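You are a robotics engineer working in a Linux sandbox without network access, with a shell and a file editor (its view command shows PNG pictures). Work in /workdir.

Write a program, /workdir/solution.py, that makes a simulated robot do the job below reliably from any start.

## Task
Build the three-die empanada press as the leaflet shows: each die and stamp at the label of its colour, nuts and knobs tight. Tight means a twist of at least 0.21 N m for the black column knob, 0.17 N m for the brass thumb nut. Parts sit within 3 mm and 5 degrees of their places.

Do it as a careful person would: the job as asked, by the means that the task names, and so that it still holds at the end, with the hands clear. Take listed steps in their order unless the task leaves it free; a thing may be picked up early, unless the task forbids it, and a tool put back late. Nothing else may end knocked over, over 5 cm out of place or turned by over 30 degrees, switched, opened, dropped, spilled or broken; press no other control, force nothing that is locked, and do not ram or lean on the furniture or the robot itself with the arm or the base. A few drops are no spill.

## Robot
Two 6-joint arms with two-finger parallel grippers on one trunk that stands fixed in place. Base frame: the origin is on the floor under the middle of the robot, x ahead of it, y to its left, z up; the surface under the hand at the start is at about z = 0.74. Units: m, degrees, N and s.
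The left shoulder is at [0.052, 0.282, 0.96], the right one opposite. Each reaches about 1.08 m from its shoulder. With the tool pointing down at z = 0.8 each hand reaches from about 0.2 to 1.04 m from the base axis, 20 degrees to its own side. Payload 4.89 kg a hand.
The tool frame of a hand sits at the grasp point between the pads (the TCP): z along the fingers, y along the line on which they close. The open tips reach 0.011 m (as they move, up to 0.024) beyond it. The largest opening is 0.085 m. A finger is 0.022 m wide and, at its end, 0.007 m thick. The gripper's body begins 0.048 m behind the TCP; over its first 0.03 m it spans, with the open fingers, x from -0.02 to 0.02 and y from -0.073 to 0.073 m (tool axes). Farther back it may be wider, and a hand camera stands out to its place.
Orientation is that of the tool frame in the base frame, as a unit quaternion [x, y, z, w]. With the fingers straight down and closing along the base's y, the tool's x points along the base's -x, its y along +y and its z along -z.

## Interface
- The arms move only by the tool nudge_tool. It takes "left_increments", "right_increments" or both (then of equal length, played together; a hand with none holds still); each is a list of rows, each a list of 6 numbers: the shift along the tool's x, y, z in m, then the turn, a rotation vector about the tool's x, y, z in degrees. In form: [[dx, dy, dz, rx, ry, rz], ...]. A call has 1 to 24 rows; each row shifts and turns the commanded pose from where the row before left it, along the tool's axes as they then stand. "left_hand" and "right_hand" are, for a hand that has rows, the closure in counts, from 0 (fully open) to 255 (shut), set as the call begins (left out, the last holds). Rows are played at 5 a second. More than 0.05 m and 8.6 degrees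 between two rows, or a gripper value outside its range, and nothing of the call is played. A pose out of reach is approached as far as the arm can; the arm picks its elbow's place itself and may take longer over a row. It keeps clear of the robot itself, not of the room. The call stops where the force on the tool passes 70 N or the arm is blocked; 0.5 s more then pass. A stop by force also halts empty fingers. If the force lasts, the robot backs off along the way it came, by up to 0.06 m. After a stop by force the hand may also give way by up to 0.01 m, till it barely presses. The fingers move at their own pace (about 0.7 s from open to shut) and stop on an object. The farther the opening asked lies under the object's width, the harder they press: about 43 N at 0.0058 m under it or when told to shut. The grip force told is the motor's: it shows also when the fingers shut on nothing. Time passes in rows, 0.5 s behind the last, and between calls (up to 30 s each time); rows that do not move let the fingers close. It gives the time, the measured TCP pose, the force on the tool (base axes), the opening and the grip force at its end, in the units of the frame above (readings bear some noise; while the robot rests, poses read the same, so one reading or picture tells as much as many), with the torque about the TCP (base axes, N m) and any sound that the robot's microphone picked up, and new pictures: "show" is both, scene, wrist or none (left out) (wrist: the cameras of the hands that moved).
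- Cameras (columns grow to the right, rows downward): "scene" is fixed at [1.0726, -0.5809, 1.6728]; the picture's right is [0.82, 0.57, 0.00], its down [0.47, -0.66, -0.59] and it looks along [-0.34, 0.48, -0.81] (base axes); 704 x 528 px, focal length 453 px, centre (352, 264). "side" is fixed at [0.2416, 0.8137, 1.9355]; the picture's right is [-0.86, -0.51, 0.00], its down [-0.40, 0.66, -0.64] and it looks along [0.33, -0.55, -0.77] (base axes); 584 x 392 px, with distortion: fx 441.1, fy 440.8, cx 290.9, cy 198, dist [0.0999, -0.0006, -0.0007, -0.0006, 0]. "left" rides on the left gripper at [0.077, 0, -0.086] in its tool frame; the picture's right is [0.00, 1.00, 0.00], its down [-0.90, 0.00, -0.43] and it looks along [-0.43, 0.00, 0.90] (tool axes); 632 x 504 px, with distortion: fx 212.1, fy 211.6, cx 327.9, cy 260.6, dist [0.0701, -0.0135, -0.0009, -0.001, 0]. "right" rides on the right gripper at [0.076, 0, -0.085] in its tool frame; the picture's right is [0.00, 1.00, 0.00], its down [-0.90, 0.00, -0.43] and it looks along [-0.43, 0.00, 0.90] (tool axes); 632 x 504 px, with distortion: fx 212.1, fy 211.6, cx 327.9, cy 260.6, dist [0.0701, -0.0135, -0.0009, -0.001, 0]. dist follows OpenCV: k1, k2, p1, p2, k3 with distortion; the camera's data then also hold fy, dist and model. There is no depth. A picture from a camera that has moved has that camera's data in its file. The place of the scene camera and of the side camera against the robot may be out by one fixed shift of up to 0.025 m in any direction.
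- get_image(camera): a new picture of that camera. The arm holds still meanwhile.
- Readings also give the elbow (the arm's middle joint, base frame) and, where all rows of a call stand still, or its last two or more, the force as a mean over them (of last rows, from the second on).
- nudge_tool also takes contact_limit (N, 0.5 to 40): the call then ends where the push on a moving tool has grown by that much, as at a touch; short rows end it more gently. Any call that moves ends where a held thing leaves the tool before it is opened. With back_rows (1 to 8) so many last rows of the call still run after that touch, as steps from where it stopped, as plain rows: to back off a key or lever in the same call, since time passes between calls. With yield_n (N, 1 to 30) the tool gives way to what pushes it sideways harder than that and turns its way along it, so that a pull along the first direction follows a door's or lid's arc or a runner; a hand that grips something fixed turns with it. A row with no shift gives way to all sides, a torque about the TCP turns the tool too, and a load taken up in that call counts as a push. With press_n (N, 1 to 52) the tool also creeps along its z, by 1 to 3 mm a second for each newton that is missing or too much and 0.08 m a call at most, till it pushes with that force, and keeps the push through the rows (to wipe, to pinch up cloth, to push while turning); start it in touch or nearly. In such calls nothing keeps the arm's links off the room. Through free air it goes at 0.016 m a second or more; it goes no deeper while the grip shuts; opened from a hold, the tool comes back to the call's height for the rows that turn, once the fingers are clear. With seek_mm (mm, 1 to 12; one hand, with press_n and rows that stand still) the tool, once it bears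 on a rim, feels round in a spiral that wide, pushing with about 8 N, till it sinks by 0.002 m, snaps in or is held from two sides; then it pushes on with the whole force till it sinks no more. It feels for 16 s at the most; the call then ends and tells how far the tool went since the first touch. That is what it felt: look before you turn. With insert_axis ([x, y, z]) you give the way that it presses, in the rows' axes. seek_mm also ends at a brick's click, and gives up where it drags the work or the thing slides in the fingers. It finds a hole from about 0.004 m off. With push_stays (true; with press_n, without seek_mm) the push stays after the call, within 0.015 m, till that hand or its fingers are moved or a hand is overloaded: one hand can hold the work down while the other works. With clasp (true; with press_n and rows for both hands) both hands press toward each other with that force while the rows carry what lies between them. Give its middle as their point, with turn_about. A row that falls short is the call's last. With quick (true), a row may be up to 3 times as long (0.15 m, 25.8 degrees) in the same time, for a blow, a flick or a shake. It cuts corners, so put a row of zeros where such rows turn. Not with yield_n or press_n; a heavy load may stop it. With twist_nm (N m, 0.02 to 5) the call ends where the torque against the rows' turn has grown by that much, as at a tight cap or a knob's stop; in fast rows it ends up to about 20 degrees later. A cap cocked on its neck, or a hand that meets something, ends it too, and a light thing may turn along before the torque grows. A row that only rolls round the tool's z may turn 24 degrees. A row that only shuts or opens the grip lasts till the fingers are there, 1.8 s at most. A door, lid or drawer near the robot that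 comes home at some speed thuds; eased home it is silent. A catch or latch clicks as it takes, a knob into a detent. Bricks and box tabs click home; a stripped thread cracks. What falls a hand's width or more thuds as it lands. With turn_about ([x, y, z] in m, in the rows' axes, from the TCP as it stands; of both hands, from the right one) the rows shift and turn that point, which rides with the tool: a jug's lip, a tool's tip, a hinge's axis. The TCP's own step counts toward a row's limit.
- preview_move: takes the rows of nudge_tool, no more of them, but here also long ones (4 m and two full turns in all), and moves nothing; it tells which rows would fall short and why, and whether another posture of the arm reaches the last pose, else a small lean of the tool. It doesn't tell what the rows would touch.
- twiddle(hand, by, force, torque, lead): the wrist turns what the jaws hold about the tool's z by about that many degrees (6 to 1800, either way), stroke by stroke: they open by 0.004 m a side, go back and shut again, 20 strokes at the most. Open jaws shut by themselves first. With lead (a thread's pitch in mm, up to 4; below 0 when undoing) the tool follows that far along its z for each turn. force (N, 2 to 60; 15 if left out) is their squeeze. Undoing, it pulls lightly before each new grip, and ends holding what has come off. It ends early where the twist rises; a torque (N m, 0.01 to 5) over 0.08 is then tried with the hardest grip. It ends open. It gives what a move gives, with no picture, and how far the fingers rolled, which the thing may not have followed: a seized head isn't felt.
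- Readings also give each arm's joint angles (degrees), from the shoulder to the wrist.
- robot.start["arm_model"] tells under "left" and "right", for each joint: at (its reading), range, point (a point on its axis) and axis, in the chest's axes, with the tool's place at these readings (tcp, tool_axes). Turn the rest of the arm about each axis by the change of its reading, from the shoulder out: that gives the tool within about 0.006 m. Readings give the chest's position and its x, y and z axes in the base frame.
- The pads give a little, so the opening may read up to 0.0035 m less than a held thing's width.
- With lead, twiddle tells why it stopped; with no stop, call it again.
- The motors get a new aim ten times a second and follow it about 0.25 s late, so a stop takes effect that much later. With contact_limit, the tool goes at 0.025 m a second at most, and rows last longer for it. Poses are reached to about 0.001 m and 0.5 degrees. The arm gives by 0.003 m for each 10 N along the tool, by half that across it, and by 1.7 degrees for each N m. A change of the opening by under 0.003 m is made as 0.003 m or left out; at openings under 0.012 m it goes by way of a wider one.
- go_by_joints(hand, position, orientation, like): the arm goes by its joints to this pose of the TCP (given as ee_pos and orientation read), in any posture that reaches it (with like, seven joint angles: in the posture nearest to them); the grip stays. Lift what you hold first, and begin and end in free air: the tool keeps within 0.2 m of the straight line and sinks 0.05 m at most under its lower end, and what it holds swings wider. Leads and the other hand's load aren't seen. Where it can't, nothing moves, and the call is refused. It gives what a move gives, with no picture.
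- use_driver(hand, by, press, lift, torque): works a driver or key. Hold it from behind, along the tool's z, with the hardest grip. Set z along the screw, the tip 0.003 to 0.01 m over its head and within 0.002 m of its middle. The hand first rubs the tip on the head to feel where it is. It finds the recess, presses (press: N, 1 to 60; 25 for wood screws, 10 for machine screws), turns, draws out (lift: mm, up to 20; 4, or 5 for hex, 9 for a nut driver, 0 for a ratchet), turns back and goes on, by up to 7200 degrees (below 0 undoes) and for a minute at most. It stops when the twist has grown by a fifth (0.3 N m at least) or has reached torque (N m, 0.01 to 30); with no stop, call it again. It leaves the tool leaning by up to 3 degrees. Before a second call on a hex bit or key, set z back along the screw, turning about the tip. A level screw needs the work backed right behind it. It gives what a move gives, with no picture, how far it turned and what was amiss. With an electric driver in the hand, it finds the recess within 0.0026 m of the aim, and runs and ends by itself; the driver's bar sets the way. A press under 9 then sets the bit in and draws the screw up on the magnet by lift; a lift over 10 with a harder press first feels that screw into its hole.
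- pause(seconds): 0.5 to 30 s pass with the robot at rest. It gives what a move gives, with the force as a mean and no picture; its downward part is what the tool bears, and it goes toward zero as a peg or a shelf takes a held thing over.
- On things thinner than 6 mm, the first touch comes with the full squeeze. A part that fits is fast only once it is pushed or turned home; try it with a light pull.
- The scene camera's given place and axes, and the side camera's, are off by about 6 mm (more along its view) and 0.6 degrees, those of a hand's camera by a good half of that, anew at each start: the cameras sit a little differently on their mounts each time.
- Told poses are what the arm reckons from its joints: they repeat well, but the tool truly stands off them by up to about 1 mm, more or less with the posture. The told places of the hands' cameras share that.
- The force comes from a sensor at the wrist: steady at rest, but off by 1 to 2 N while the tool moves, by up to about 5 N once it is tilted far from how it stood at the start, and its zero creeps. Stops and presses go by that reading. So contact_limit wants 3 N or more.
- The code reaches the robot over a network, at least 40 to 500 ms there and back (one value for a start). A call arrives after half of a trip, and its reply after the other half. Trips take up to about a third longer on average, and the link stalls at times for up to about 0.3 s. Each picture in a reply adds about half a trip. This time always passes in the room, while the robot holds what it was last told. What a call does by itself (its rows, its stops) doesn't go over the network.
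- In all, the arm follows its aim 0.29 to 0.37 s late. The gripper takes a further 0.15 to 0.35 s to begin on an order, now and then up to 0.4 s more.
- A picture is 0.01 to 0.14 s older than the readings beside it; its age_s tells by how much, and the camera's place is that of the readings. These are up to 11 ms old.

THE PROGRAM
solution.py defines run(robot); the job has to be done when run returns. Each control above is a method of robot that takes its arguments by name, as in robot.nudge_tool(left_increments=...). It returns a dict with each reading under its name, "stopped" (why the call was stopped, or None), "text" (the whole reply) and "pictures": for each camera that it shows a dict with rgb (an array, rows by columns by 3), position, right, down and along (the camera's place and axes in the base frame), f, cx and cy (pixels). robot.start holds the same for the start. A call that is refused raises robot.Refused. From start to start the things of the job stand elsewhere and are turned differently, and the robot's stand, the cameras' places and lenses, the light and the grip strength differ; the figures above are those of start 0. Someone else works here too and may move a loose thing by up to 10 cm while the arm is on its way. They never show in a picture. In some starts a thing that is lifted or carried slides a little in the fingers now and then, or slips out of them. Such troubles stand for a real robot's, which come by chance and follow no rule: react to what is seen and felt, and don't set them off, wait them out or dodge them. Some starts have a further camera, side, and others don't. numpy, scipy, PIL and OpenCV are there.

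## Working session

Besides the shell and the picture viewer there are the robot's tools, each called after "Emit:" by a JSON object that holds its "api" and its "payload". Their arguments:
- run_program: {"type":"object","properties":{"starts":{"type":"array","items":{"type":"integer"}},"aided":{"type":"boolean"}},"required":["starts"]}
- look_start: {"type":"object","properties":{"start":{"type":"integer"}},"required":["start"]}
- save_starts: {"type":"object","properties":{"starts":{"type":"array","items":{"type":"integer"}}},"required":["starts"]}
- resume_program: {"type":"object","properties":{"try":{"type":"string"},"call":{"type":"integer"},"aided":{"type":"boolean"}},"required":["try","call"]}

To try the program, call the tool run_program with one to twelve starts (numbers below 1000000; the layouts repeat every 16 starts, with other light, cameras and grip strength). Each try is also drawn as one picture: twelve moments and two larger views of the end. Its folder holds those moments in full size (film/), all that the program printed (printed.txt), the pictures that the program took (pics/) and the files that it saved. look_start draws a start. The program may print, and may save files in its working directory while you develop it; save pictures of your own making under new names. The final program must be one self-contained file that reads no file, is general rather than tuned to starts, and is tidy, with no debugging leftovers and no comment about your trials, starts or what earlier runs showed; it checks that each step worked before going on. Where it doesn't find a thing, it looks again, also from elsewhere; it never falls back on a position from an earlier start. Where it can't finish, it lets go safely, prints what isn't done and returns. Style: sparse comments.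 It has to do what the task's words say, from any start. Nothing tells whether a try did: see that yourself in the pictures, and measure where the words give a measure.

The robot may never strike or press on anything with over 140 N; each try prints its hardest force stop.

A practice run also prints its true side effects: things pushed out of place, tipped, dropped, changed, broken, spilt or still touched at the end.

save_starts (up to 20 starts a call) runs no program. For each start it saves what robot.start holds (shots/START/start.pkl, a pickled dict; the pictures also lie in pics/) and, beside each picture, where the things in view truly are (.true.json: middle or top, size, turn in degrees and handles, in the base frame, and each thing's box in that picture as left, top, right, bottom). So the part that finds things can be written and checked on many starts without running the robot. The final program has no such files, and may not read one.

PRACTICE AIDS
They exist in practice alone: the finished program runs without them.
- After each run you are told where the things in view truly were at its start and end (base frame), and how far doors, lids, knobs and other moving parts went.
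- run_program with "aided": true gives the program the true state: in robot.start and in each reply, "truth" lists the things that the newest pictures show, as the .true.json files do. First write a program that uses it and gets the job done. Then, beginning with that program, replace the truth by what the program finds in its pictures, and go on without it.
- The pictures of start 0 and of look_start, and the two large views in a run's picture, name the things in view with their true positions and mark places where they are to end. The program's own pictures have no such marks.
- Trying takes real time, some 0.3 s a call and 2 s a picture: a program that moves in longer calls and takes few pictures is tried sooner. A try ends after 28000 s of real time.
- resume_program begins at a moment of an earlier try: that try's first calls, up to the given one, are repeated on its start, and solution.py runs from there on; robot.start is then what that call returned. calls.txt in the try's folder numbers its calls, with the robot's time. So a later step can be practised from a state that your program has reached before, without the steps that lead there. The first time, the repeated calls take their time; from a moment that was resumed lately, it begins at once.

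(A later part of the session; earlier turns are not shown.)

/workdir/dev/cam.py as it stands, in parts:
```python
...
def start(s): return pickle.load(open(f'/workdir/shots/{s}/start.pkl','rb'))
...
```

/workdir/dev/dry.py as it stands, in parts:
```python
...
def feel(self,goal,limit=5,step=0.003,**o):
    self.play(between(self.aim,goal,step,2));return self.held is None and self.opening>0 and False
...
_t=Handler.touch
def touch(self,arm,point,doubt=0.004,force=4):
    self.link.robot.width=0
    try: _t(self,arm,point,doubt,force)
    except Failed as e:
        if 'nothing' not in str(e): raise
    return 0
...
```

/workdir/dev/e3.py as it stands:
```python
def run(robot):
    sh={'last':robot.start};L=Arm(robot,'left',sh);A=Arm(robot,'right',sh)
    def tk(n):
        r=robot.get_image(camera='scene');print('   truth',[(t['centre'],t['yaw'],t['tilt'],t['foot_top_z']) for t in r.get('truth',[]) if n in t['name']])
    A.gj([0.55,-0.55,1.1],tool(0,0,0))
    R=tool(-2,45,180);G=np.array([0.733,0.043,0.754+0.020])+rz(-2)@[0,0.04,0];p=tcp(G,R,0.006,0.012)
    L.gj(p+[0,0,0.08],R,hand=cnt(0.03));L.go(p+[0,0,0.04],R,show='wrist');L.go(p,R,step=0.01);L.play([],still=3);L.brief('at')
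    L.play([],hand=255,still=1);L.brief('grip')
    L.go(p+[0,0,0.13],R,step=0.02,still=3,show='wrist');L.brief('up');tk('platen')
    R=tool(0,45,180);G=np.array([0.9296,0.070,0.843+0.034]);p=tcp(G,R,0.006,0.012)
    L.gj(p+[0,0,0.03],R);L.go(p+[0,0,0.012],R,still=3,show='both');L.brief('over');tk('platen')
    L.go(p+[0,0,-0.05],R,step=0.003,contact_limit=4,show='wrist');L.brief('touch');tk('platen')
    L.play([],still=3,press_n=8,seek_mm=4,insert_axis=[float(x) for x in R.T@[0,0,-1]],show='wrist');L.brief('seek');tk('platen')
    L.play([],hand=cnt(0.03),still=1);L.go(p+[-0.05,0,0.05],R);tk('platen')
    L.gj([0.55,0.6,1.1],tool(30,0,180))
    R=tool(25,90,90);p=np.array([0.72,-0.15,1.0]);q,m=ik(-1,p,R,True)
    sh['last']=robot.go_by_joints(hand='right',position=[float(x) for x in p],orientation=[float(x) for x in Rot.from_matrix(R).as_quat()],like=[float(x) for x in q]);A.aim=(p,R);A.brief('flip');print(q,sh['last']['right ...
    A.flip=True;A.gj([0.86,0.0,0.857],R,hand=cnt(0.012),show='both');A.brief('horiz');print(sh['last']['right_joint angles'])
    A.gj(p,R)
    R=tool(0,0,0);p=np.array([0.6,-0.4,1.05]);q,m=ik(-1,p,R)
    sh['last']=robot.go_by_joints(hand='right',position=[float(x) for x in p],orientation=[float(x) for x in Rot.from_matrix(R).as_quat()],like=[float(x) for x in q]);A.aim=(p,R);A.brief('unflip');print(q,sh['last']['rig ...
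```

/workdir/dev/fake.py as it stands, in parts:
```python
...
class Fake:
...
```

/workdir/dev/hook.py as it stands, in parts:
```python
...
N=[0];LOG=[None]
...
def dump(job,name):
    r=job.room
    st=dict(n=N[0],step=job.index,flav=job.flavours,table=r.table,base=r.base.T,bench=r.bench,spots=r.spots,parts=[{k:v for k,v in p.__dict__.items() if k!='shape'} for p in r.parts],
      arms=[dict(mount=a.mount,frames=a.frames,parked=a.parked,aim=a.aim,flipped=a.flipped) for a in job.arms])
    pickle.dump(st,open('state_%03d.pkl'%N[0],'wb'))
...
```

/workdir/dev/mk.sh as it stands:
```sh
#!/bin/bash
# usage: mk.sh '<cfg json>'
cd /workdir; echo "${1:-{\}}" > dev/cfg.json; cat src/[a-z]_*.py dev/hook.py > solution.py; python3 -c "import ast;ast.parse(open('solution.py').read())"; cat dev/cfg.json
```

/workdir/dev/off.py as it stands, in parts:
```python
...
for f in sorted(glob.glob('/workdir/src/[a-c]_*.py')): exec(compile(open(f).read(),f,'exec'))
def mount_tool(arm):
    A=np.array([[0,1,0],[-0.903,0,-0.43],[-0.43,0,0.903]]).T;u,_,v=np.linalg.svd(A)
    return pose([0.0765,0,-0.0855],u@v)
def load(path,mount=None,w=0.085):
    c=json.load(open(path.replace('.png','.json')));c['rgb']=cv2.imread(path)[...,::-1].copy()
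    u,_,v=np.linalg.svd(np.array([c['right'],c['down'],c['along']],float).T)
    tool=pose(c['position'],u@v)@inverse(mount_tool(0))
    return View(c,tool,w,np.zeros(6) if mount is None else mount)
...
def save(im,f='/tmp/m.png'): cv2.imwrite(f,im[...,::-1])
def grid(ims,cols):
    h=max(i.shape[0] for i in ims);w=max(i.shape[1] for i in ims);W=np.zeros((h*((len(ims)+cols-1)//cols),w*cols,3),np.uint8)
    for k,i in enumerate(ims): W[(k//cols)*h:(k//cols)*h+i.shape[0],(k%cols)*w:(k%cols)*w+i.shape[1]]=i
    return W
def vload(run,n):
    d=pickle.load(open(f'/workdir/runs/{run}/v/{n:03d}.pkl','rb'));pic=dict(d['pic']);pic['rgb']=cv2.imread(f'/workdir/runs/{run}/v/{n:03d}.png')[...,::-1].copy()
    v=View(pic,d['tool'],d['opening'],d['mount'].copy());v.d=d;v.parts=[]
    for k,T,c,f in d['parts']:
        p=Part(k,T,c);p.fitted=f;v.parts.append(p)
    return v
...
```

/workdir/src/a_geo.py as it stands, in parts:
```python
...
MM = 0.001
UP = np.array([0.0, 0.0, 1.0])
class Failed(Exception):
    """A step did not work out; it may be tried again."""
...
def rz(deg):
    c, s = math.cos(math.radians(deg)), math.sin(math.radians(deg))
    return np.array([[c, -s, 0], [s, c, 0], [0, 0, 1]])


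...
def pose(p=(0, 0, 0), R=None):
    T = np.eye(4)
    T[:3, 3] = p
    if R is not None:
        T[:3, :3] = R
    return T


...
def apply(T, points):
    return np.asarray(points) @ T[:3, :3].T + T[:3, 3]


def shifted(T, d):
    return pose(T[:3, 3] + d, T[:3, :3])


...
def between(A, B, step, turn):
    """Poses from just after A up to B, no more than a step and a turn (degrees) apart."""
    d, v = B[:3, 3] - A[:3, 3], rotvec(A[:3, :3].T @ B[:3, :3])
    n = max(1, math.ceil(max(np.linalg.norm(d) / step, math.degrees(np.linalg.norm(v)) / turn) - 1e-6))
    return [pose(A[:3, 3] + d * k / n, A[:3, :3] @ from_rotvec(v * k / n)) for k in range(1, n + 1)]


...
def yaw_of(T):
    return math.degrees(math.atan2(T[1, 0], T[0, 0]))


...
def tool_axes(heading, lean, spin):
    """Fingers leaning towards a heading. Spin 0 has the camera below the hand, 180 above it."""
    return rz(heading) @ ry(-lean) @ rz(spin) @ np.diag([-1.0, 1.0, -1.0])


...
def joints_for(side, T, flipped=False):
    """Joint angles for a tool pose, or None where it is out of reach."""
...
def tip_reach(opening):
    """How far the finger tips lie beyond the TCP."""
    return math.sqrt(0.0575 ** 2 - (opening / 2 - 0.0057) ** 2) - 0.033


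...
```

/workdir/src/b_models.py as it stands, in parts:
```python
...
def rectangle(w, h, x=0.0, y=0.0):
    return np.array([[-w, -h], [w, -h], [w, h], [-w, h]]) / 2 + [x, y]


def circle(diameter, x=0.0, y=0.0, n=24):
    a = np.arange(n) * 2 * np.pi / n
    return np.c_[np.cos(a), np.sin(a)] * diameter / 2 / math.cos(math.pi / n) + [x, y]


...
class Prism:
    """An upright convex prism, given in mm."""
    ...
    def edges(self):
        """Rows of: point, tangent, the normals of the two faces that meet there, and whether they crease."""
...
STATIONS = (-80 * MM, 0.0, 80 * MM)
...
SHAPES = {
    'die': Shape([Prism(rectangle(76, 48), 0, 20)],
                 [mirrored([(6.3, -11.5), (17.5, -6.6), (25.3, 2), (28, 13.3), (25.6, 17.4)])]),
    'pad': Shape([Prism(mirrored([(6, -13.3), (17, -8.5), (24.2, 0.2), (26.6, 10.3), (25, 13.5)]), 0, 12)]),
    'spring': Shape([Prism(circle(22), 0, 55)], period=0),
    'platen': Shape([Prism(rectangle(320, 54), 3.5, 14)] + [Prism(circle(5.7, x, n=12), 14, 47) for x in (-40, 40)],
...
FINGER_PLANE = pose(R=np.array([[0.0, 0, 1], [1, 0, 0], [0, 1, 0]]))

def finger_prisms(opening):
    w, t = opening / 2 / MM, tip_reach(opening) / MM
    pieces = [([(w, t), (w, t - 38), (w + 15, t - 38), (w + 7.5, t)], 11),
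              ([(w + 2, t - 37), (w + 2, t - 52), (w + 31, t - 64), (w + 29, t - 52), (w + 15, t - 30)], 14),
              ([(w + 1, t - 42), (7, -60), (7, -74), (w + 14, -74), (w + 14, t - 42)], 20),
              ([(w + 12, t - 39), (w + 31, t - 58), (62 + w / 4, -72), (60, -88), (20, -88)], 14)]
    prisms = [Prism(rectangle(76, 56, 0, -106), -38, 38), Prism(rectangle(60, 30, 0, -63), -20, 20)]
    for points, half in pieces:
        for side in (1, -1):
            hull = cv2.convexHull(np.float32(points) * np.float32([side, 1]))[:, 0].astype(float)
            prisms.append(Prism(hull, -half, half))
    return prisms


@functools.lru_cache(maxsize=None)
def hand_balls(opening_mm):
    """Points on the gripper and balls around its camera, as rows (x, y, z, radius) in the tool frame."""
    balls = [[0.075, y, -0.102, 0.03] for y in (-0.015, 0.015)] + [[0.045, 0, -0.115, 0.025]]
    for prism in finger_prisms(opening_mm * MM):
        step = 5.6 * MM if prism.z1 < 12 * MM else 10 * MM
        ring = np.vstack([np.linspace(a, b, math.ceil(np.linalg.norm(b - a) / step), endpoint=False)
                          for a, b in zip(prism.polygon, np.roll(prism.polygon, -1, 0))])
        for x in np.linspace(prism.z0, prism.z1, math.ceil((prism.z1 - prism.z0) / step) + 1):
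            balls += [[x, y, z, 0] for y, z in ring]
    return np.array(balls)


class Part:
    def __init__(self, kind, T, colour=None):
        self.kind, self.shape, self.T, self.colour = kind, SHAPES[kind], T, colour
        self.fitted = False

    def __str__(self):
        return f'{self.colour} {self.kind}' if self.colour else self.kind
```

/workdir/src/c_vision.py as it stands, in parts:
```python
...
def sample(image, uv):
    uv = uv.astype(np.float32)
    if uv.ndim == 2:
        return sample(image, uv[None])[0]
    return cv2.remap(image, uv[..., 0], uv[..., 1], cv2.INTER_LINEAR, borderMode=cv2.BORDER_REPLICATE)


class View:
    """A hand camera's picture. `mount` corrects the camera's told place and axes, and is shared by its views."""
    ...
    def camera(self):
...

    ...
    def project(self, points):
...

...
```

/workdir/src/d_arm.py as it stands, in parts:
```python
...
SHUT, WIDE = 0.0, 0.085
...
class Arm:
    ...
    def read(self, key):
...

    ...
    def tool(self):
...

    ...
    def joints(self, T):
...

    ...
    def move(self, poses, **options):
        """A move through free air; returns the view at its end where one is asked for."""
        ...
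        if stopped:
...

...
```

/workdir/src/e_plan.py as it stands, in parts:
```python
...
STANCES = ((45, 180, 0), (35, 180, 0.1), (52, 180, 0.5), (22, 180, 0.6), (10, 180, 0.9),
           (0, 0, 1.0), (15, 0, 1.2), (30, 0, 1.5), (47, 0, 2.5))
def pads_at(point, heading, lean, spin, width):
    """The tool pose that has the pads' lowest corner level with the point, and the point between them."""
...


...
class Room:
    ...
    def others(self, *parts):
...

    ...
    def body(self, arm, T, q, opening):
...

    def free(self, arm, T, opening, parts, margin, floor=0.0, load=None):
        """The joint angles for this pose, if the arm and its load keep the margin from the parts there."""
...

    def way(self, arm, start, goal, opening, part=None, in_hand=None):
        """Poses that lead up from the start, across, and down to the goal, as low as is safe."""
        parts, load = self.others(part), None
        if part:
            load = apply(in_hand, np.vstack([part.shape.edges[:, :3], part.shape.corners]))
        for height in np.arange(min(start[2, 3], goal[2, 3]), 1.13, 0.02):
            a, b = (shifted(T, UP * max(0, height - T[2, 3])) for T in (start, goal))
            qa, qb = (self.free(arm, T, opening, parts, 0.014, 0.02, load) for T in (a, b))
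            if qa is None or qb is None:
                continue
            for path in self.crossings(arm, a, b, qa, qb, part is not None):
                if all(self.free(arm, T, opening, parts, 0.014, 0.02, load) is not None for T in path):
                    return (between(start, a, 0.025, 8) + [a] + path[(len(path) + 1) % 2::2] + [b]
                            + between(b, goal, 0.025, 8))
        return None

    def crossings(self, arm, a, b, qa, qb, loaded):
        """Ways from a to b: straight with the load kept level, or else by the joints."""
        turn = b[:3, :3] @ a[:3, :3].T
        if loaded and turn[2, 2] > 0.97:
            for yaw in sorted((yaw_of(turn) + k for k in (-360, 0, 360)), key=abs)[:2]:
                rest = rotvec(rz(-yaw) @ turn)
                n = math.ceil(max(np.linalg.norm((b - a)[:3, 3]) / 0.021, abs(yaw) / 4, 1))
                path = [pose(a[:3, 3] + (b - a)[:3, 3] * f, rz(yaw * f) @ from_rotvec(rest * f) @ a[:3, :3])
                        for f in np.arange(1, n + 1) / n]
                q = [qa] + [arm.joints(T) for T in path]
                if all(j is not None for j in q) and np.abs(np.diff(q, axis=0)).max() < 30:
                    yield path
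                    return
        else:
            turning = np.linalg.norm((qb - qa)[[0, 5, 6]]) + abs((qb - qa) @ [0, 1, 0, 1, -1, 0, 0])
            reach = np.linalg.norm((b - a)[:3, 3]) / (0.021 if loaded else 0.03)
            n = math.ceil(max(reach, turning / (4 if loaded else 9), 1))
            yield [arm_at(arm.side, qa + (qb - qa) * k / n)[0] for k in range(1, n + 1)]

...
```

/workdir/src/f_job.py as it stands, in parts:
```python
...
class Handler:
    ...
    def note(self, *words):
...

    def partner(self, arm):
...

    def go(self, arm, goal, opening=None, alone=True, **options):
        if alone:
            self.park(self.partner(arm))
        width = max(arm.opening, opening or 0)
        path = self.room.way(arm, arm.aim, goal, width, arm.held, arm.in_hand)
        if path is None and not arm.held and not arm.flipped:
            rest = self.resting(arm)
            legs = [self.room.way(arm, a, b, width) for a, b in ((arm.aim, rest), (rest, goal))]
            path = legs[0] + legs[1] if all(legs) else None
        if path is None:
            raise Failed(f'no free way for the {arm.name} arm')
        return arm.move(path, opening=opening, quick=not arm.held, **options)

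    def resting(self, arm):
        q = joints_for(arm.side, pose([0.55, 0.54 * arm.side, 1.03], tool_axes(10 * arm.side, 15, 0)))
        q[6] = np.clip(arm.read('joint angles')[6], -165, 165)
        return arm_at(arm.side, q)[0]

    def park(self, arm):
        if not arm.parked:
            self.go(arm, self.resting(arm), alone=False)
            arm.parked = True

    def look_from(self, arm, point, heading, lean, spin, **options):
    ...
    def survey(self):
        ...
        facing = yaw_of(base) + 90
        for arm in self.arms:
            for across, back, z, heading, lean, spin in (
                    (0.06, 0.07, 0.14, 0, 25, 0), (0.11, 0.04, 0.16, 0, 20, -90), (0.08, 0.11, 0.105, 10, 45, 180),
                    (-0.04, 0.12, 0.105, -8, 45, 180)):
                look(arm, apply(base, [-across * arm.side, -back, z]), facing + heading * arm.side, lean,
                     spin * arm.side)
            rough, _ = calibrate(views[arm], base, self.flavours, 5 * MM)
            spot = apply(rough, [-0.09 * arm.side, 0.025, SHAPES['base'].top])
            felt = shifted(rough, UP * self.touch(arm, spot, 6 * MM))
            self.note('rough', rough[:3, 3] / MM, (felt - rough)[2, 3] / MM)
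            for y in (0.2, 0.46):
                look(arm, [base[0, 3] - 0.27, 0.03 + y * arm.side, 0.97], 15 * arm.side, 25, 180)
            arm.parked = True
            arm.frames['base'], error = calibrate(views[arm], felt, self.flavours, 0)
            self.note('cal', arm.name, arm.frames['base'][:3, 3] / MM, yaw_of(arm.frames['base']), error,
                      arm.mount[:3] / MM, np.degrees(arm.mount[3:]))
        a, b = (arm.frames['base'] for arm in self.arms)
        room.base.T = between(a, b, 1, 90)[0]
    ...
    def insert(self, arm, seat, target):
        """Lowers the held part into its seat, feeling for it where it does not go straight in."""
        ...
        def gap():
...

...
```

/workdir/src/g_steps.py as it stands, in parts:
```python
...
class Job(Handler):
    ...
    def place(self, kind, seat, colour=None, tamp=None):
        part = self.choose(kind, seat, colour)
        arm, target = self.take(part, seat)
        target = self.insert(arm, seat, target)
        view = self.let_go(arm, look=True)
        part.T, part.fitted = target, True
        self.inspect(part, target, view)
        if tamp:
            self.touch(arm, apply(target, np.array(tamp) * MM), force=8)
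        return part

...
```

```bash
cd /workdir/dev; cat > /tmp/r.py <<'E'
exec(open('fake.py').read())
src=open('off.py').read();exec(src[src.index('def mount_tool'):])
v=vload('011_start2',17)
f=Fake(pickle.load(open('/workdir/shots/2/start.pkl','rb')));j=Job(f);a=j.arms[1]
r=j.room;r.table=0.795;r.base=v.parts[0];print(r.base.T[:3,3],yaw_of(r.base.T))
a.aim=v.tool;q=a.joints(v.tool);j.link.reply=dict(f.start);j.link.reply['right_joint angles']=q;print(q)
point=apply(pose([0.981,0.1295,0.74],rz(-90)),[0.09,0.025,0.018]);doubt=0.006
options=[]
for swing, (lean, spin, cost) in itertools.product(range(-60, 61, 10), STANCES):
    goal = pads_at(point, swing, lean, spin, SHUT)
    qq = a.joints(shifted(goal, -UP * doubt))
    if qq is not None and qq[3] > 15:
        options.append((cost + np.abs(qq - q).max() / 40, goal,swing,lean,spin))
for _, goal,*o in sorted(options, key=lambda o: o[0]):
    if r.free(a, shifted(goal, UP * 0.012), SHUT, r.others(), 3 * MM, -1) is not None: break
print(o,a.joints(goal))
path=r.way(a,a.aim,shifted(goal,UP*0.012),0.085)
for T in path:
    qq=a.joints(T);h,l=r.body(a,T,qq,0.0);print(T[:3,3].round(3),qq.round(0),'%.3f %.3f'%(r.gap(h,r.others()),r.gap(l,r.others())),'%.3f'%((h[:,2]-h[:,3]).min()-0.74))
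E
python3 /tmp/r.py
```

```text
[0.9808 0.13   0.74  ] -89.4446373666124
[  32.69893518   70.59754439    0.           42.27252405  155.09428539
  106.92815916 -162.43770979]
[10, 47, 0] [ 20.44811297  84.3996196    0.          24.41688221 155.33843483
  97.62144324   7.16801122]
[0.86  0.169 0.86 ] [  33.   69.    0.   42.  154.  107. -162.] 0.227 0.331 0.095
[0.86  0.169 0.875] [  33.   68.    0.   42.  153.  107. -162.] 0.233 0.338 0.110
[0.86  0.169 0.875] [  33.   68.    0.   42.  153.  107. -162.] 0.233 0.338 0.110
[0.875 0.158 0.874] [  31.   69.    0.   41.  153.  106. -145.] 0.220 0.325 0.108
[0.89  0.146 0.874] [  30.   70.    0.   39.  152.  105. -129.] 0.207 0.312 0.108
[0.904 0.134 0.874] [  29.   71.    0.   38.  152.  104. -112.] 0.194 0.299 0.108
[0.918 0.122 0.874] [ 28.  72.   0.  36. 152. 103. -95.] 0.182 0.287 0.109
[0.932 0.109 0.874] [ 27.  72.   0.  35. 152. 102. -78.] 0.170 0.275 0.112
[0.946 0.095 0.874] [ 25.  73.   0.  33. 151. 101. -61.] 0.159 0.263 0.110
[0.959 0.081 0.874] [ 24.  74.   0.  32. 151. 100. -44.] 0.147 0.251 0.108
[0.972 0.067 0.874] [ 23.  75.   0.  30. 151.  99. -27.] 0.135 0.240 0.108
[0.984 0.053 0.874] [ 22.  76.   0.  29. 150.  99. -10.] 0.124 0.230 0.108
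[0.996 0.038 0.875] [ 20.  76.   0.  27. 150.  98.   7.] 0.114 0.219 0.110
[0.996 0.038 0.875] [ 20.  76.   0.  27. 150.  98.   7.] 0.114 0.219 0.110
[0.996 0.038 0.855] [ 20.  78.   0.  27. 152.  98.   7.] 0.027 0.211 0.090
[0.996 0.038 0.835] [ 20.  80.   0.  27. 153.  98.   7.] 0.018 0.202 0.070
[0.996 0.038 0.815] [ 20.  81.   0.  26. 154.  98.   7.] 0.010 0.193 0.050
[0.996 0.038 0.795] [ 20.  83.   0.  25. 155.  98.   7.] 0.004 0.058 0.030
```

```bash
cd /workdir; python3 -c "
import cv2
a=cv2.imread('runs/011_start2/film/11_61s.png');b=cv2.imread('runs/011_start2/film/09_52s.png')
import numpy as np
cv2.imwrite('/tmp/m.png',np.hstack([cv2.resize(x[60:220,210:420],None,fx=3,fy=3,interpolation=cv2.INTER_CUBIC) for x in (b,a)]))"
```

```text
(no output)
```

View /tmp/m.png

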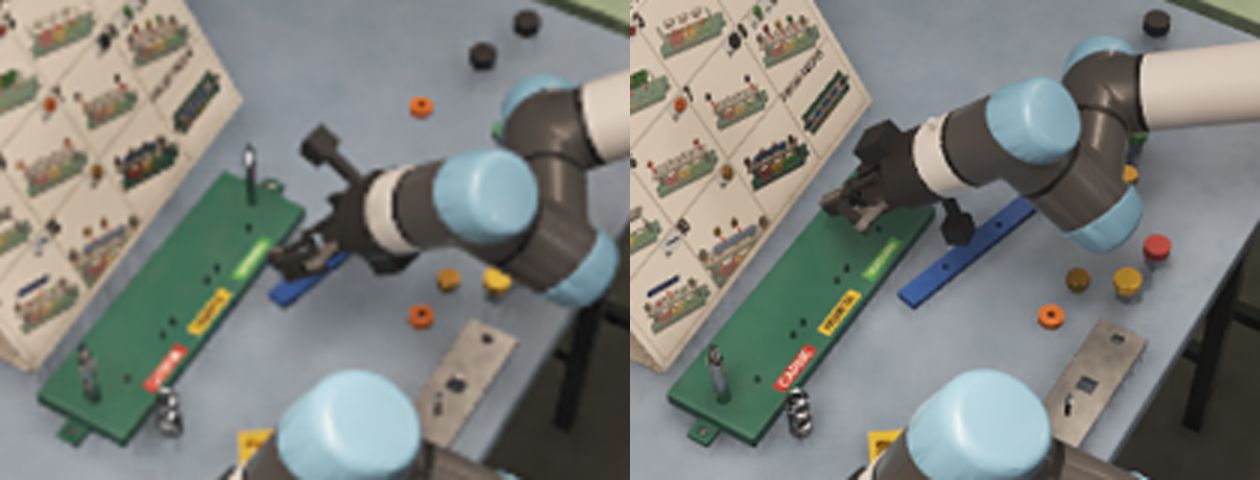

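```bash
cd /workdir/dev; cat > /tmp/r.py <<'E'
exec(open('off.py').read())
ims=[]
for s,cam,arm in ((0,'scene','right'),(0,'scene','left'),(0,'side','left'),(0,'side','right'),(3,'scene','right'),(5,'scene','right'),(7,'scene','left'),(9,'scene','right')):
    st=pickle.load(open(f'/workdir/shots/{s}/start.pkl','rb'))
    if cam not in st['pictures']: continue
    p=st['pictures'][cam]
    T=pose(st[arm+'_ee_pos'],Rotation.from_quat(st[arm+'_orientation']).as_matrix())
    v=View.__new__(View);u,_,w=np.linalg.svd(np.array([p['right'],p['down'],p['along']],float).T);v.told=pose(p['position'],u@w);v.mount=np.zeros(6)
    v.focal=np.array([p['f'],p.get('fy',p['f'])]);v.middle=np.array([p['cx'],p['cy']]);v.dist=p.get('dist',[0]*5)
    c=v.project(apply(T,[0,0,-0.09])[None])[0];R=75
    M=np.array([[1,0,R-c[0]],[0,1,R-c[1]]])*2.3
    im=cv2.warpAffine(np.ascontiguousarray(p['rgb'][...,:3]),M,(345,345),flags=cv2.INTER_CUBIC)
    im=np.uint8(255*(im/255.)**0.55)
    b=hand_balls(85)
    for u in v.project(apply(T,np.array([[0,0,0],[0.077,0,-0.086],[0,0,-0.134],[-0.038,0,-0.134],[0.038,0,-0.134],[0,0.038,-0.134],[0,-0.038,-0.134]]))): cv2.circle(im,tuple(np.int32(M@np.r_[u,1])),2,(255,0,255),-1)
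    ims.append(im)
save(grid(ims,4))
E
python3 /tmp/r.py
```

```text
(no output)
```

View /tmp/m.png

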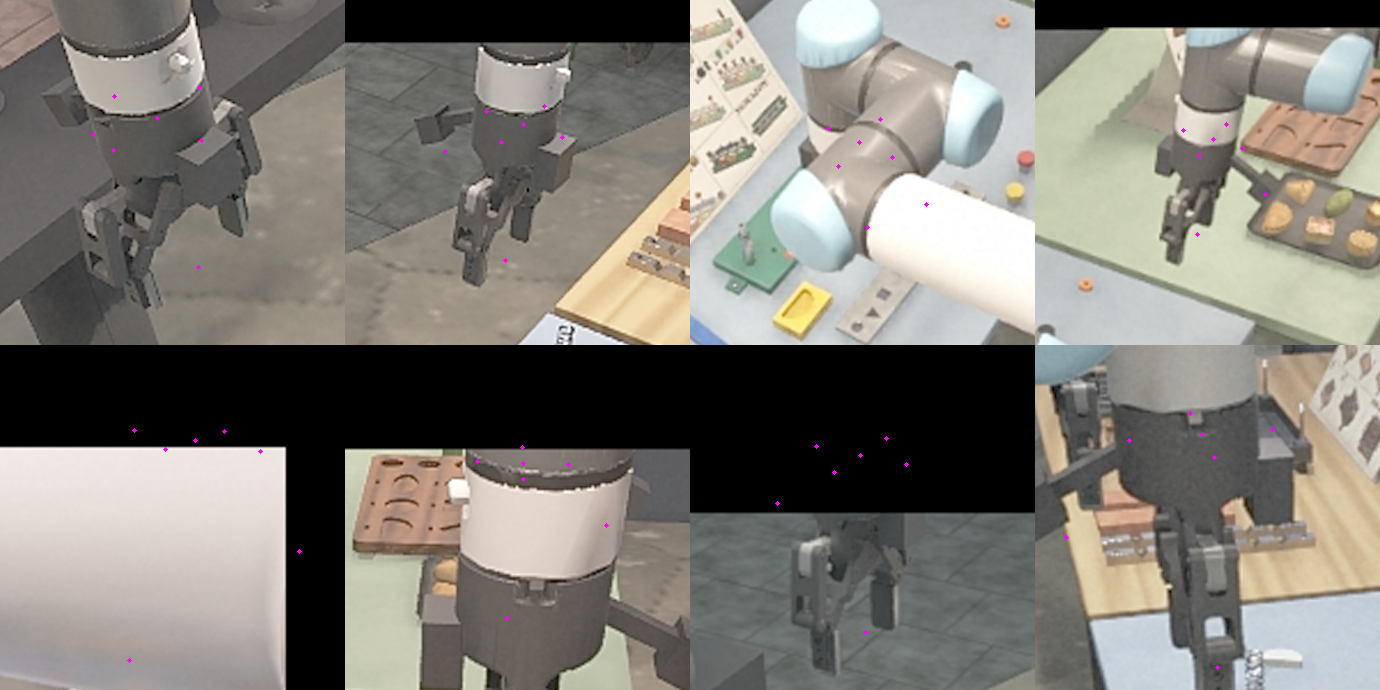

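```bash
cd /workdir/dev; cat > s_hand.py <<'E'
L,R=job.arms
job.room.table=0.8
job.go(L,pose([0.72,0.17,1.08],tool_axes(-90,60,0)),alone=False)
out=[]
for spin,w in ((0,0.085),(0,0.0),(90,0.0),(90,0.03),(90,0.085),(135,0.03),(180,0.03)):
    T=pose([0.72,0.05,0.93],tool_axes(0,0,spin))
    if R.joints(T) is None: T=pose([0.72,0.05,0.93],tool_axes(0,0,spin-20))
    job.go(R,T,w,alone=False,rest=2)
    v=L.move([],look=True)
    out.append((N[0],R.tool,R.opening))
pickle.dump(out,open('hand.pkl','wb'))
E
./mk.sh '{"script":"s_hand.py"}'; python3 -c "
exec(open('off.py').read())
print(joints_for(1,pose([0.72,0.17,1.08],tool_axes(-90,60,0))))
for s in (0,90,135,180): print(joints_for(-1,pose([0.72,0.05,0.93],tool_axes(0,0,s))),tool_axes(0,0,s)[:,0].round(2))"
```

```text
{"script":"s_hand.py"}
[  -8.1872857    24.70384105    0.           83.29941068   94.14725326
   30.99650135 -106.05324626]
[ 25.93606594  47.66696657   0.          53.24584791 100.91281448
  90.          25.93606594] [-1.  0.  0.]
[ 25.93606594  47.66696657   0.          53.24584791 100.91281448
  90.         -64.06393406] [-0. -1.  0.]
[  25.93606594   47.66696657    0.           53.24584791  100.91281448
   90.         -109.06393406] [ 0.71 -0.71  0.  ]
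[  25.93606594   47.66696657    0.           53.24584791  100.91281448
   90.         -154.06393406] [ 1. -0.  0.]
```

Emit:
{"api": "run_program", "payload": {"starts": [0]}}

```text
start 0: the program ran to its end; ended at 39 s after 15 calls; force stops 0; side effects: none; picture: runs/012_start0/film.png
truly, at the start (base frame, m): red empanada die middle [0.641, 0.282, 0.75], turned 66.0 degrees; ejector pad middle [0.69, 0.385, 0.746], turned -113.0 degrees; red flavour stamp middle [0.678, -0.203, 0.757], turned -96.0 degrees; yellow empanada die middle [0.819, 0.201, 0.75], turned -90.0 degrees; ejector pad middle [0.664, 0.489, 0.746], turned -178.0 degrees; yellow flavour stamp middle [0.661, -0.132, 0.757], turned -109.0 degrees; green empanada die middle [0.866, 0.427, 0.75], turned -62.0 degrees; ejector pad middle [0.829, 0.059, 0.746], turned -105.0 degrees; green flavour stamp middle [0.684, -0.329, 0.757], turned -7.0 degrees; crimping platen middle [0.733, 0.043, 0.763], turned -92.0 degrees; blue clamp bar middle [0.908, 0.304, 0.745], turned -9.0 degrees; return spring middle [0.791, 0.45, 0.767], turned 59.0 degrees; stop collar middle [0.879, -0.502, 0.744], turned 31.0 degrees; return spring middle [0.648, 0.539, 0.767], turned -130.0 degrees; stop collar middle [0.65, -0.412, 0.744], turned -113.0 degrees; black column knob middle [0.873, -0.345, 0.751], turned 14.0 degrees
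truly, at the end (base frame, m): red empanada die middle [0.641, 0.282, 0.75], turned 66.0 degrees; ejector pad middle [0.69, 0.385, 0.746], turned -113.0 degrees; red flavour stamp middle [0.678, -0.203, 0.757], turned -96.0 degrees; yellow empanada die middle [0.819, 0.201, 0.75], turned -90.0 degrees; ejector pad middle [0.664, 0.489, 0.746], turned -178.0 degrees; yellow flavour stamp middle [0.661, -0.132, 0.757], turned -109.0 degrees; green empanada die middle [0.866, 0.427, 0.75], turned -62.0 degrees; ejector pad middle [0.829, 0.059, 0.746], turned -105.0 degrees; green flavour stamp middle [0.684, -0.329, 0.757], turned -7.0 degrees; crimping platen middle [0.733, 0.043, 0.763], turned -92.0 degrees; blue clamp bar middle [0.908, 0.304, 0.745], turned -9.0 degrees; return spring middle [0.791, 0.45, 0.767], turned 59.0 degrees; stop collar middle [0.879, -0.502, 0.744], turned 31.0 degrees; return spring middle [0.648, 0.539, 0.767], turned -130.0 degrees; stop collar middle [0.65, -0.412, 0.744], turned -113.0 degrees; black column knob middle [0.873, -0.345, 0.751], turned 14.0 degrees
```

```bash
cd /workdir/dev; cat > /tmp/r.py <<'E'
exec(open('off.py').read())
ims=[]
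for n,T,w in pickle.load(open('/workdir/runs/012_start0/hand.pkl','rb'))[:6]:
    v=vload('012_start0',n);v.mount[:]=np.r_[np.array([-1.5,-0.7,3.6])*MM,np.radians([0.12,0.06,-0.25])]
    # rectify onto the plane y=T.y (facing the camera), 0.4 mm/px
    xs=np.arange(-0.11,0.11,0.0005);zs=np.arange(0.2,-0.04,-0.0005)
    P=np.stack(np.broadcast_arrays(T[0,3]-xs[None],T[1,3],T[2,3]+zs[:,None]),-1)
    im=sample(v.rgb,v.project(P));im=np.uint8(255*(im/255.)**0.6).copy()
    eye=v.camera[:3,3]
    def px(p):
        q=eye+(p-eye)*((T[1,3]-eye[1])/(p[:,1]-eye[1]))[:,None]
        return np.c_[(T[0,3]-q[:,0]+0.11)/0.0005,(0.2-(q[:,2]-T[2,3]))/0.0005]
    for pr in finger_prisms(w):
        cv2.polylines(im,[cv2.convexHull(np.int32(px(apply(T@FINGER_PLANE,pr.corners))))],True,(255,0,255),1)
    for b in hand_balls(round(w/MM))[:3]:
        cv2.circle(im,tuple(np.int32(px(apply(T,b[None,:3]))[0])),int(b[3]/0.0005),(0,255,0),1)
    ims.append(im);print(eye-T[:3,3])
save(grid(ims,3))
E
python3 /tmp/r.py
```

```text
[-0.00220042  0.22936565  0.12592166]
[-0.00220042  0.22936556  0.12592202]
[-0.0022006   0.22936563  0.12582202]
[-0.0022006   0.22936573  0.12582167]
[-0.0022006   0.22936563  0.12572202]
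[-0.0023006   0.22936563  0.12552202]
```

View /tmp/m.png

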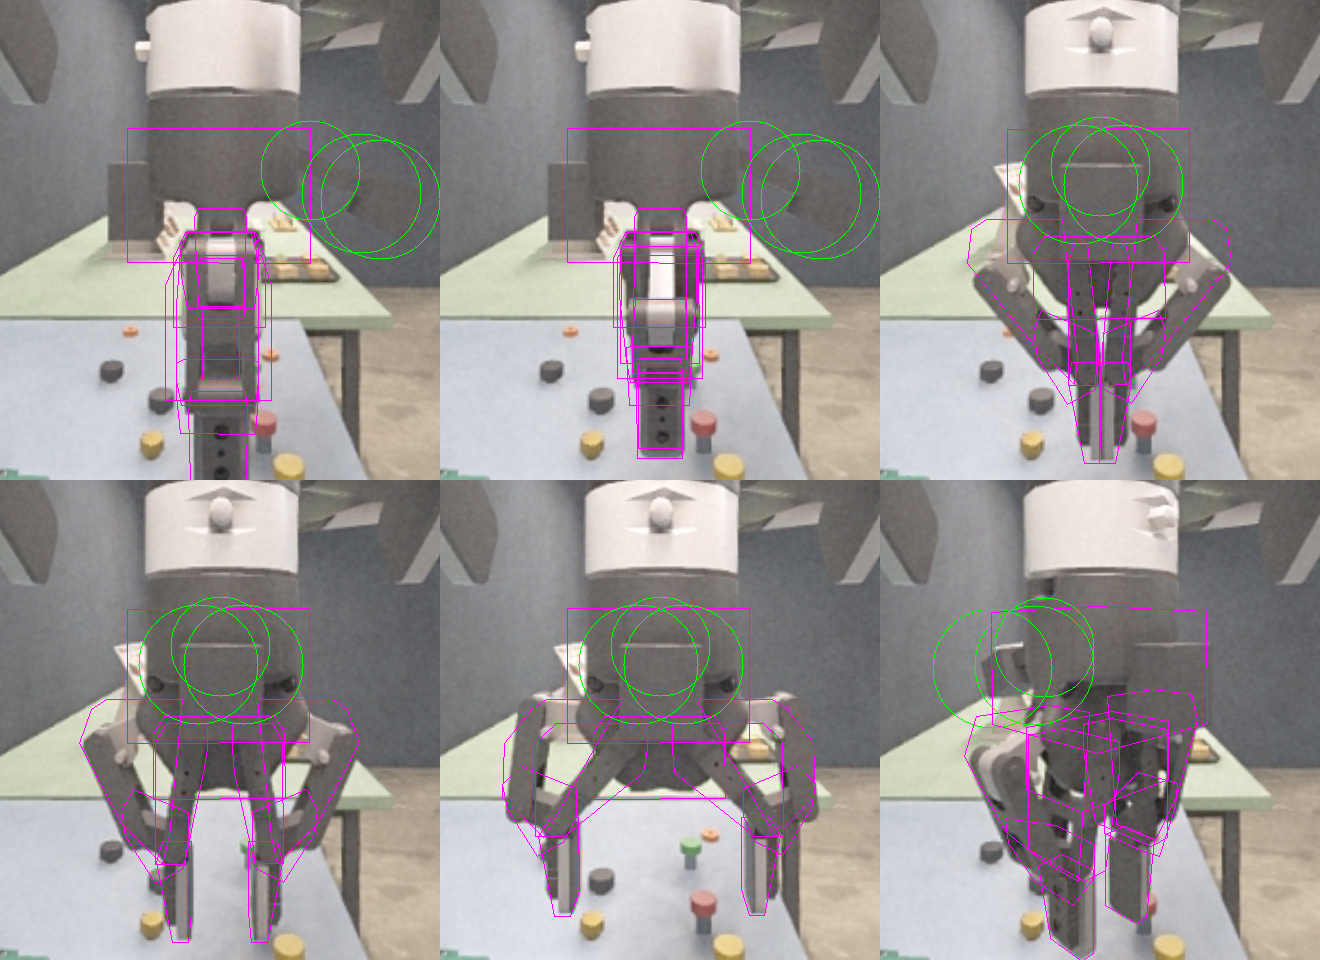

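```bash
cd /workdir; python3 - <<'E'
import re
p='src/b_models.py';s=open(p).read()
s=s.replace("prisms = [Prism(rectangle(76, 56, 0, -106), -38, 38), Prism(rectangle(60, 30, 0, -63), -20, 20)]",
"prisms = [Prism(rectangle(76, 38, 0, -115), -38, 38), Prism(rectangle(84, 48, 0, -72), -20, 20),\n              Prism(rectangle(34, 38, 0, -101), -55, -30)]")
open(p,'w').write(s)
E
cd dev; cat > s_hit.py <<'E'
L,R=job.arms
r=job.room;r.table=0.795;r.base=Part('base',pose([0.98,0.13,0.74],rz(-90)));r.base.fitted=True
point=apply(pose([0.981,0.1295,0.74],rz(-90)),[0.09,0.025,0.018])
goal=pads_at(point,10,47,0,SHUT)
job.go(R,shifted(goal,UP*0.11),SHUT,rest=2)
t=R.feel(shifted(goal,UP*0.004),5)
job.note('touch',t,(R.tool-goal)[:3,3]/MM,R.force,np.array(R.read('moment')))
for c in ('scene','side'):
    try: robot.get_image(camera=c)
    except Exception as e: print(e)
R.move([],look=True)
R.move([shifted(goal,UP*0.11)])
E
./mk.sh '{"script":"s_hit.py"}'
```

```text
{"script":"s_hit.py"}
```

Emit:
{"api": "run_program", "payload": {"starts": [2]}}

```text
start 2: the program ran to its end; ended at 19 s after 8 calls; force stops 0; side effects: none; picture: runs/013_start2/film.png
truly, at the start (base frame, m): red empanada die middle [0.71, 0.379, 0.75], turned -85.0 degrees; ejector pad middle [0.998, 0.494, 0.746], turned 146.0 degrees; red flavour stamp middle [0.7, -0.102, 0.757], turned 65.0 degrees; yellow empanada die middle [0.797, 0.254, 0.75], turned -55.0 degrees; ejector pad middle [0.677, 0.604, 0.746], turned -78.0 degrees; yellow flavour stamp middle [0.707, -0.047, 0.757], turned 177.0 degrees; green empanada die middle [0.853, 0.362, 0.75], turned -39.0 degrees; ejector pad middle [0.695, 0.483, 0.746], turned -58.0 degrees; green flavour stamp middle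 [0.792, -0.235, 0.757], turned -144.0 degrees; crimping platen middle [0.686, 0.158, 0.763], turned -90.0 degrees; blue clamp bar middle [0.872, -0.02, 0.745], turned -104.0 degrees; return spring middle [0.646, 0.541, 0.767], turned -13.0 degrees; stop collar middle [0.758, 0.017, 0.744], turned 25.0 degrees; return spring middle [0.903, 0.258, 0.767], turned -19.0 degrees; stop collar middle [0.898, -0.241, 0.744], turned -106.0 degrees; black column knob middle [0.872, -0.339, 0.751], turned 153.0 degrees
truly, at the end (base frame, m): red empanada die middle [0.71, 0.379, 0.75], turned -85.0 degrees; ejector pad middle [0.998, 0.494, 0.746], turned 146.0 degrees; red flavour stamp middle [0.7, -0.102, 0.757], turned 65.0 degrees; yellow empanada die middle [0.797, 0.254, 0.75], turned -55.0 degrees; ejector pad middle [0.677, 0.604, 0.746], turned -78.0 degrees; yellow flavour stamp middle [0.707, -0.047, 0.757], turned 177.0 degrees; green empanada die middle [0.853, 0.362, 0.75], turned -39.0 degrees; ejector pad middle [0.695, 0.483, 0.746], turned -58.0 degrees; green flavour stamp middle [0.792, -0.235, 0.757], turned -144.0 degrees; crimping platen middle [0.686, 0.158, 0.763], turned -90.0 degrees; blue clamp bar middle [0.872, -0.02, 0.745], turned -104.0 degrees; return spring middle [0.646, 0.541, 0.767], turned -13.0 degrees; stop collar middle [0.758, 0.017, 0.744], turned 25.0 degrees; return spring middle [0.903, 0.258, 0.767], turned -19.0 degrees; stop collar middle [0.898, -0.241, 0.744], turned -106.0 degrees; black column knob middle [0.872, -0.339, 0.751], turned 153.0 degrees
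```

```bash
cd /workdir; cat runs/013_start2/log.txt; ls runs/013_start2/pics
```

```text
4 16 touch True [-2.1 0.8 5.9] [1.6 -0.8 -2.9] [0.15 -0.07 0.17]
000_left.json
000_left.png
000_right.json
000_right.png
000_scene.json
000_scene.png
000_side.json
000_side.png
007_scene.json
007_scene.png
008_side.json
008_side.png
009_right.json
009_right.png
```

```bash
cd /workdir; python3 - <<'E'
def sub(p,a,b,n=1):
    s=open(p).read();assert s.count(a)>=1,(p,a);open(p,'w').write(s.replace(a,b))
open('dev/ed.py','w').write('''def sub(p,a,b):
    p='/workdir/src/'+p+'.py' if '/' not in p else p
    s=open(p).read();assert s.count(a)==1,(p,s.count(a),a);open(p,'w').write(s.replace(a,b))
def cut(p,a,z,b):
    p='/workdir/src/'+p+'.py' if '/' not in p else p
    s=open(p).read();assert s.count(a)==1,(p,s.count(a),a);i=s.index(a);j=s.index(z,i+1) if z else len(s);open(p,'w').write(s[:i]+b+s[j:])
''')
exec(open('dev/ed.py').read())
cut('b_models','def finger_prisms','class Part','''def finger_prisms(opening):
    """The gripper as prisms, beginning with the two finger tips."""
    w, t = opening / 2 / MM, tip_reach(opening) / MM
    pieces = [([(w, t), (w, t - 38), (w + 15, t - 38), (w + 7.5, t)], 11),
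              ([(w + 2, t - 37), (w + 2, t - 52), (w + 31, t - 64), (w + 29, t - 52), (w + 15, t - 30)], 14),
              ([(w + 1, t - 42), (7, -60), (7, -74), (w + 14, -74), (w + 14, t - 42)], 20),
              ([(w + 12, t - 39), (w + 31, t - 58), (62 + w / 4, -72), (60, -88), (20, -88)], 14)]
    prisms = [Prism(cv2.convexHull(np.float32(points) * np.float32([side, 1]))[:, 0].astype(float), -half, half)
              for points, half in pieces for side in (1, -1)]
    return prisms + [Prism(rectangle(76, 38, 0, -115), -38, 38), Prism(rectangle(70, 48, 0, -72), -20, 20),
                     Prism(rectangle(34, 38, 0, -101), -55, -30)]


@functools.lru_cache(maxsize=None)
def hand_balls(opening_mm):
    """Balls that cover the gripper and its camera, as rows (x, y, z, radius) in the tool frame."""
    balls = [[0.075, y, -0.102, 0.03] for y in (-0.015, 0.015)] + [[0.045, 0, -0.115, 0.025]]
    for k, prism in enumerate(finger_prisms(opening_mm * MM)):
        step, radius = (5.6 * MM, 0) if k < 2 else (10 * MM, 3 * MM)
        ring = np.vstack([np.linspace(a, b, math.ceil(np.linalg.norm(b - a) / step), endpoint=False)
                          for a, b in zip(prism.polygon, np.roll(prism.polygon, -1, 0))])
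        for x in np.linspace(prism.z0, prism.z1, math.ceil((prism.z1 - prism.z0) / step) + 1):
            balls += [[x, y, z, radius] for y, z in ring]
    return np.array(balls)


''')
cut('e_plan','    def way(self','    def crossings','''    def load(self, part, in_hand):
        return apply(in_hand, np.vstack([part.shape.edges[:, :3], part.shape.corners])) if part else None

    def way(self, arm, start, goal, opening, part=None, in_hand=None):
        """Poses that lead up from the start, across, and down to the goal, as low as is safe."""
        parts, load = self.others(part), self.load(part, in_hand)
        for height in np.arange(min(start[2, 3], goal[2, 3]), 1.13, 0.02):
            a, b = (shifted(T, UP * max(0, height - T[2, 3])) for T in (start, goal))
            qa, qb = (self.free(arm, T, opening, parts, 0.014, 0.02, load) for T in (a, b))
            if qa is None or qb is None:
                continue
            for path in self.crossings(arm, a, b, qa, qb, part is not None):
                if all(self.free(arm, T, opening, parts, 0.014, 0.02, load) is not None for T in path):
                    return (between(start, a, 0.025, 8) + [a] + path[(len(path) + 1) % 2::2] + [b]
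                            + between(b, goal, 0.02, 8))
        return None

''')
cut('f_job','    def go(self','    def resting','''    def go(self, arm, goal, opening=None, alone=True, **options):
        """Moves to a pose by a free way; the last stretch is felt for where it passes close to something."""
        room = self.room
        if alone:
            self.park(self.partner(arm))
        width = max(arm.opening, opening or 0)
        path = room.way(arm, arm.aim, goal, width, arm.held, arm.in_hand)
        if path is None and not arm.held and not arm.flipped:
            rest = self.resting(arm)
            legs = [room.way(arm, a, b, width) for a, b in ((arm.aim, rest), (rest, goal))]
            path = legs[0] + legs[1] if all(legs) else None
        if path is None:
            raise Failed(f'no free way for the {arm.name} arm')
        width, load = arm.opening if opening is None else opening, room.load(arm.held, arm.in_hand)
        close = []
        while len(path) > 1 and room.free(arm, path[-1], width, room.others(), 8 * MM, 8 * MM, load) is None:
            close.insert(0, path.pop())
        if not close:
            return arm.move(path, opening=opening, quick=not arm.held, **options)
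        arm.move(path, opening=opening, quick=not arm.held)
        return arm.move(close, contact_limit=9, **options)

''')
sub('f_job',"""            spot = apply(rough, [-0.09 * arm.side, 0.025, SHAPES['base'].top])
            felt = shifted(rough, UP * self.touch(arm, spot, 6 * MM))
""","""            spots = apply(rough, [[x * arm.side, -0.018, SHAPES['base'].top] for x in STATIONS[1::-1]])
            felt = shifted(rough, UP * self.touch(arm, spots, 6 * MM))
""")
cut('f_job','    def touch(self',None,'''    def touch(self, arm, points, doubt=3 * MM, force=4):
        """Presses on one of the points with the shut finger tips. Returns how far above it they came to rest."""
        options, depth = [], doubt + force * 0.9 * MM
        for point, swing, (lean, spin, cost) in itertools.product(points, range(-60, 61, 10), STANCES):
            goal = pads_at(point, swing, lean, spin, SHUT)
            q = arm.joints(shifted(goal, -UP * depth))
            if q is not None and q[3] > 15:
                strain = max(0, 35 - q[3]) / 15 + np.abs(q - arm.read('joint angles')).max() / 60
                options.append((cost + strain, goal))
        for _, goal in sorted(options, key=lambda o: o[0]):
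            if self.room.free(arm, shifted(goal, UP * 0.01), SHUT, self.room.others(), 8.5 * MM, -1) is not None:
                break
        else:
            raise Failed('the finger tips cannot get to the spot')
        self.go(arm, shifted(goal, UP * (doubt + 8 * MM)), SHUT)
        if not arm.feel(shifted(goal, -UP * depth), force, 2 * MM, rest=1):
            arm.move([shifted(goal, UP * 0.03)])
            raise Failed('the finger tips felt nothing')
        height = arm.tool[2, 3] - goal[2, 3]
        self.note('touch', height / MM, arm.force)
        arm.move([shifted(goal, UP * 0.03)])
        return height
''')
sub('g_steps',"self.touch(arm, apply(target, np.array(tamp) * MM), force=8)","self.touch(arm, apply(target, np.array([tamp]) * MM), force=6)")
E
cd dev; sed -i 's/def touch(self,arm,point,doubt=0.004,force=4)/def touch(self,arm,point,doubt=0.003,force=4)/' dry.py; (python3 dry.py 0 2 4 6 8 10 12 14 > /tmp/a.txt 2>&1 & python3 dry.py 1 3 5 7 9 11 13 15 > /tmp/b.txt 2>&1; wait); cat /tmp/a.txt /tmp/b.txt
```

```text
0 15s rows 944 calls 120 die:l45/1 die:l35/1* die:r45/1 die:r45/1 pad:l22/1 pad:l15/0 pad:r35/1 spr:l45/1 spr:l45/1 pla:l45/1 col:l45/1 col:r45/1
2 14s rows 980 calls 130 die:l47/0 die:l35/1 die:l35/1 pad:l35/1* pad:l45/1 pad:l10/1* pad:l45/1 pad:l45/1* pad:l30/0 spr:l45/1 spr:l45/1 pla:l45/1 col:l45/1 col:r45/1
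4 11s rows 1027 calls 128 die:l45/1 die:l10/1* die:l45/1 die:l35/1 pad:l30/0 pad:l30/0 pad:l35/1* pad:r45/1 spr:l45/1 spr:l45/1 pla:l22/1 col:l52/1 col:r45/1
6 14s rows 1078 calls 132 die:l45/1 die:l35/1* die:l45/1 die:r45/1 pad:l35/1 pad:l30/0 pad:l22/1* pad:r45/1 spr:l45/1 spr:r45/1 pla:l45/1 col:l45/1 col:r45/1
8 19s rows 1092 calls 131 die:l22/1 die:l10/1* die:r45/1 die:l22/1 pad:l22/1 pad:l35/1 pad:l35/1* pad:l30/0 spr:l45/1 spr:l45/1 pla:r45/1 col:l45/1 col:r45/1
10 31s rows 1039 calls 129 die:l22/1 die:l22/1* die:l45/1 die:l22/1 pad:l45/1 pad:l45/1 pad:l10/1* pad:l45/1 spr:r45/1 spr:r45/1 pla:r45/1 col:l45/1 col:r45/1
12 9s rows 1056 calls 128 die:r45/1 die:l22/1* die:l47/0 die:r35/1 pad:l30/0 pad:r45/1 pad:r45/1 spr:l45/1 spr:r45/1 pla:l45/1 col:r45/1 col:r35/1
14 6s rows 827 calls 107 die:l47/0 die:l52/1 die:l47/0 pad:l45/1 pad:l47/0 pad:l47/0 spr:l45/1 spr:l52/1 pla:l45/1 col:l52/1 col:r45/1
1 17s rows 1167 calls 145 die:l47/0 die:l10/1* die:r35/1 die:r45/1 pad:l10/1* pad:l45/1 pad:l30/0 pad:l10/1* pad:r45/1 spr:l45/1 spr:l45/1 pla:r45/1 col:r45/1* col:l45/1 col:r45/1
3 18s rows 981 calls 122 die:r45/1 die:l22/1* die:l45/1 die:r45/1 pad:l45/1 pad:l30/0 pad:l35/1 spr:l45/1 spr:l45/1 pla:l45/1 col:l45/1 col:r45/1
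5 10s rows 1007 calls 124 die:l45/1 die:r22/1 die:l22/1 pad:l45/1 pad:l30/0 pad:l22/1* pad:r45/1 spr:l45/1 spr:l45/1 pla:l45/1 col:r45/1 col:r45/1
7 10s rows 880 calls 113 die:l45/1 die:l45/1 die:r45/1 pad:l35/1 pad:l30/0 pad:r45/1 spr:l45/1 spr:l45/1 pla:r45/1 col:r45/1 col:r45/1
9 11s rows 1141 calls 141 die:r45/1 die:l22/1* die:r45/1 die:l35/1* die:r45/1 pad:l22/1 pad:l0/0* pad:l45/1 pad:l35/1 spr:l45/1 spr:r45/1 pla:r45/1 col:r45/1 col:r45/1
11 7s rows 855 calls 110 die:l47/0 die:l35/1 die:l35/1 pad:l22/1 pad:l30/0 pad:l30/0 spr:l45/1 spr:r45/1 pla:l45/1 col:l45/1 col:r45/1
13 14s rows 1069 calls 131 die:l47/0 die:l45/1 die:l22/1* die:r35/1 pad:l45/1 pad:r45/1 pad:l30/0* pad:r45/1 spr:l45/1 spr:r45/1 pla:r45/1 col:l45/1 col:r45/1
15 16s rows 941 calls 118 die:l47/0 die:r35/1 die:l45/1 pad:l30/0 pad:l10/1* pad:r45/1 pad:r30/0 spr:l45/1 spr:r45/1 pla:r45/1 col:r45/1 col:r45/1
```

```bash
cd /workdir/dev; ./mk.sh '{}'
```

```text
{}
```

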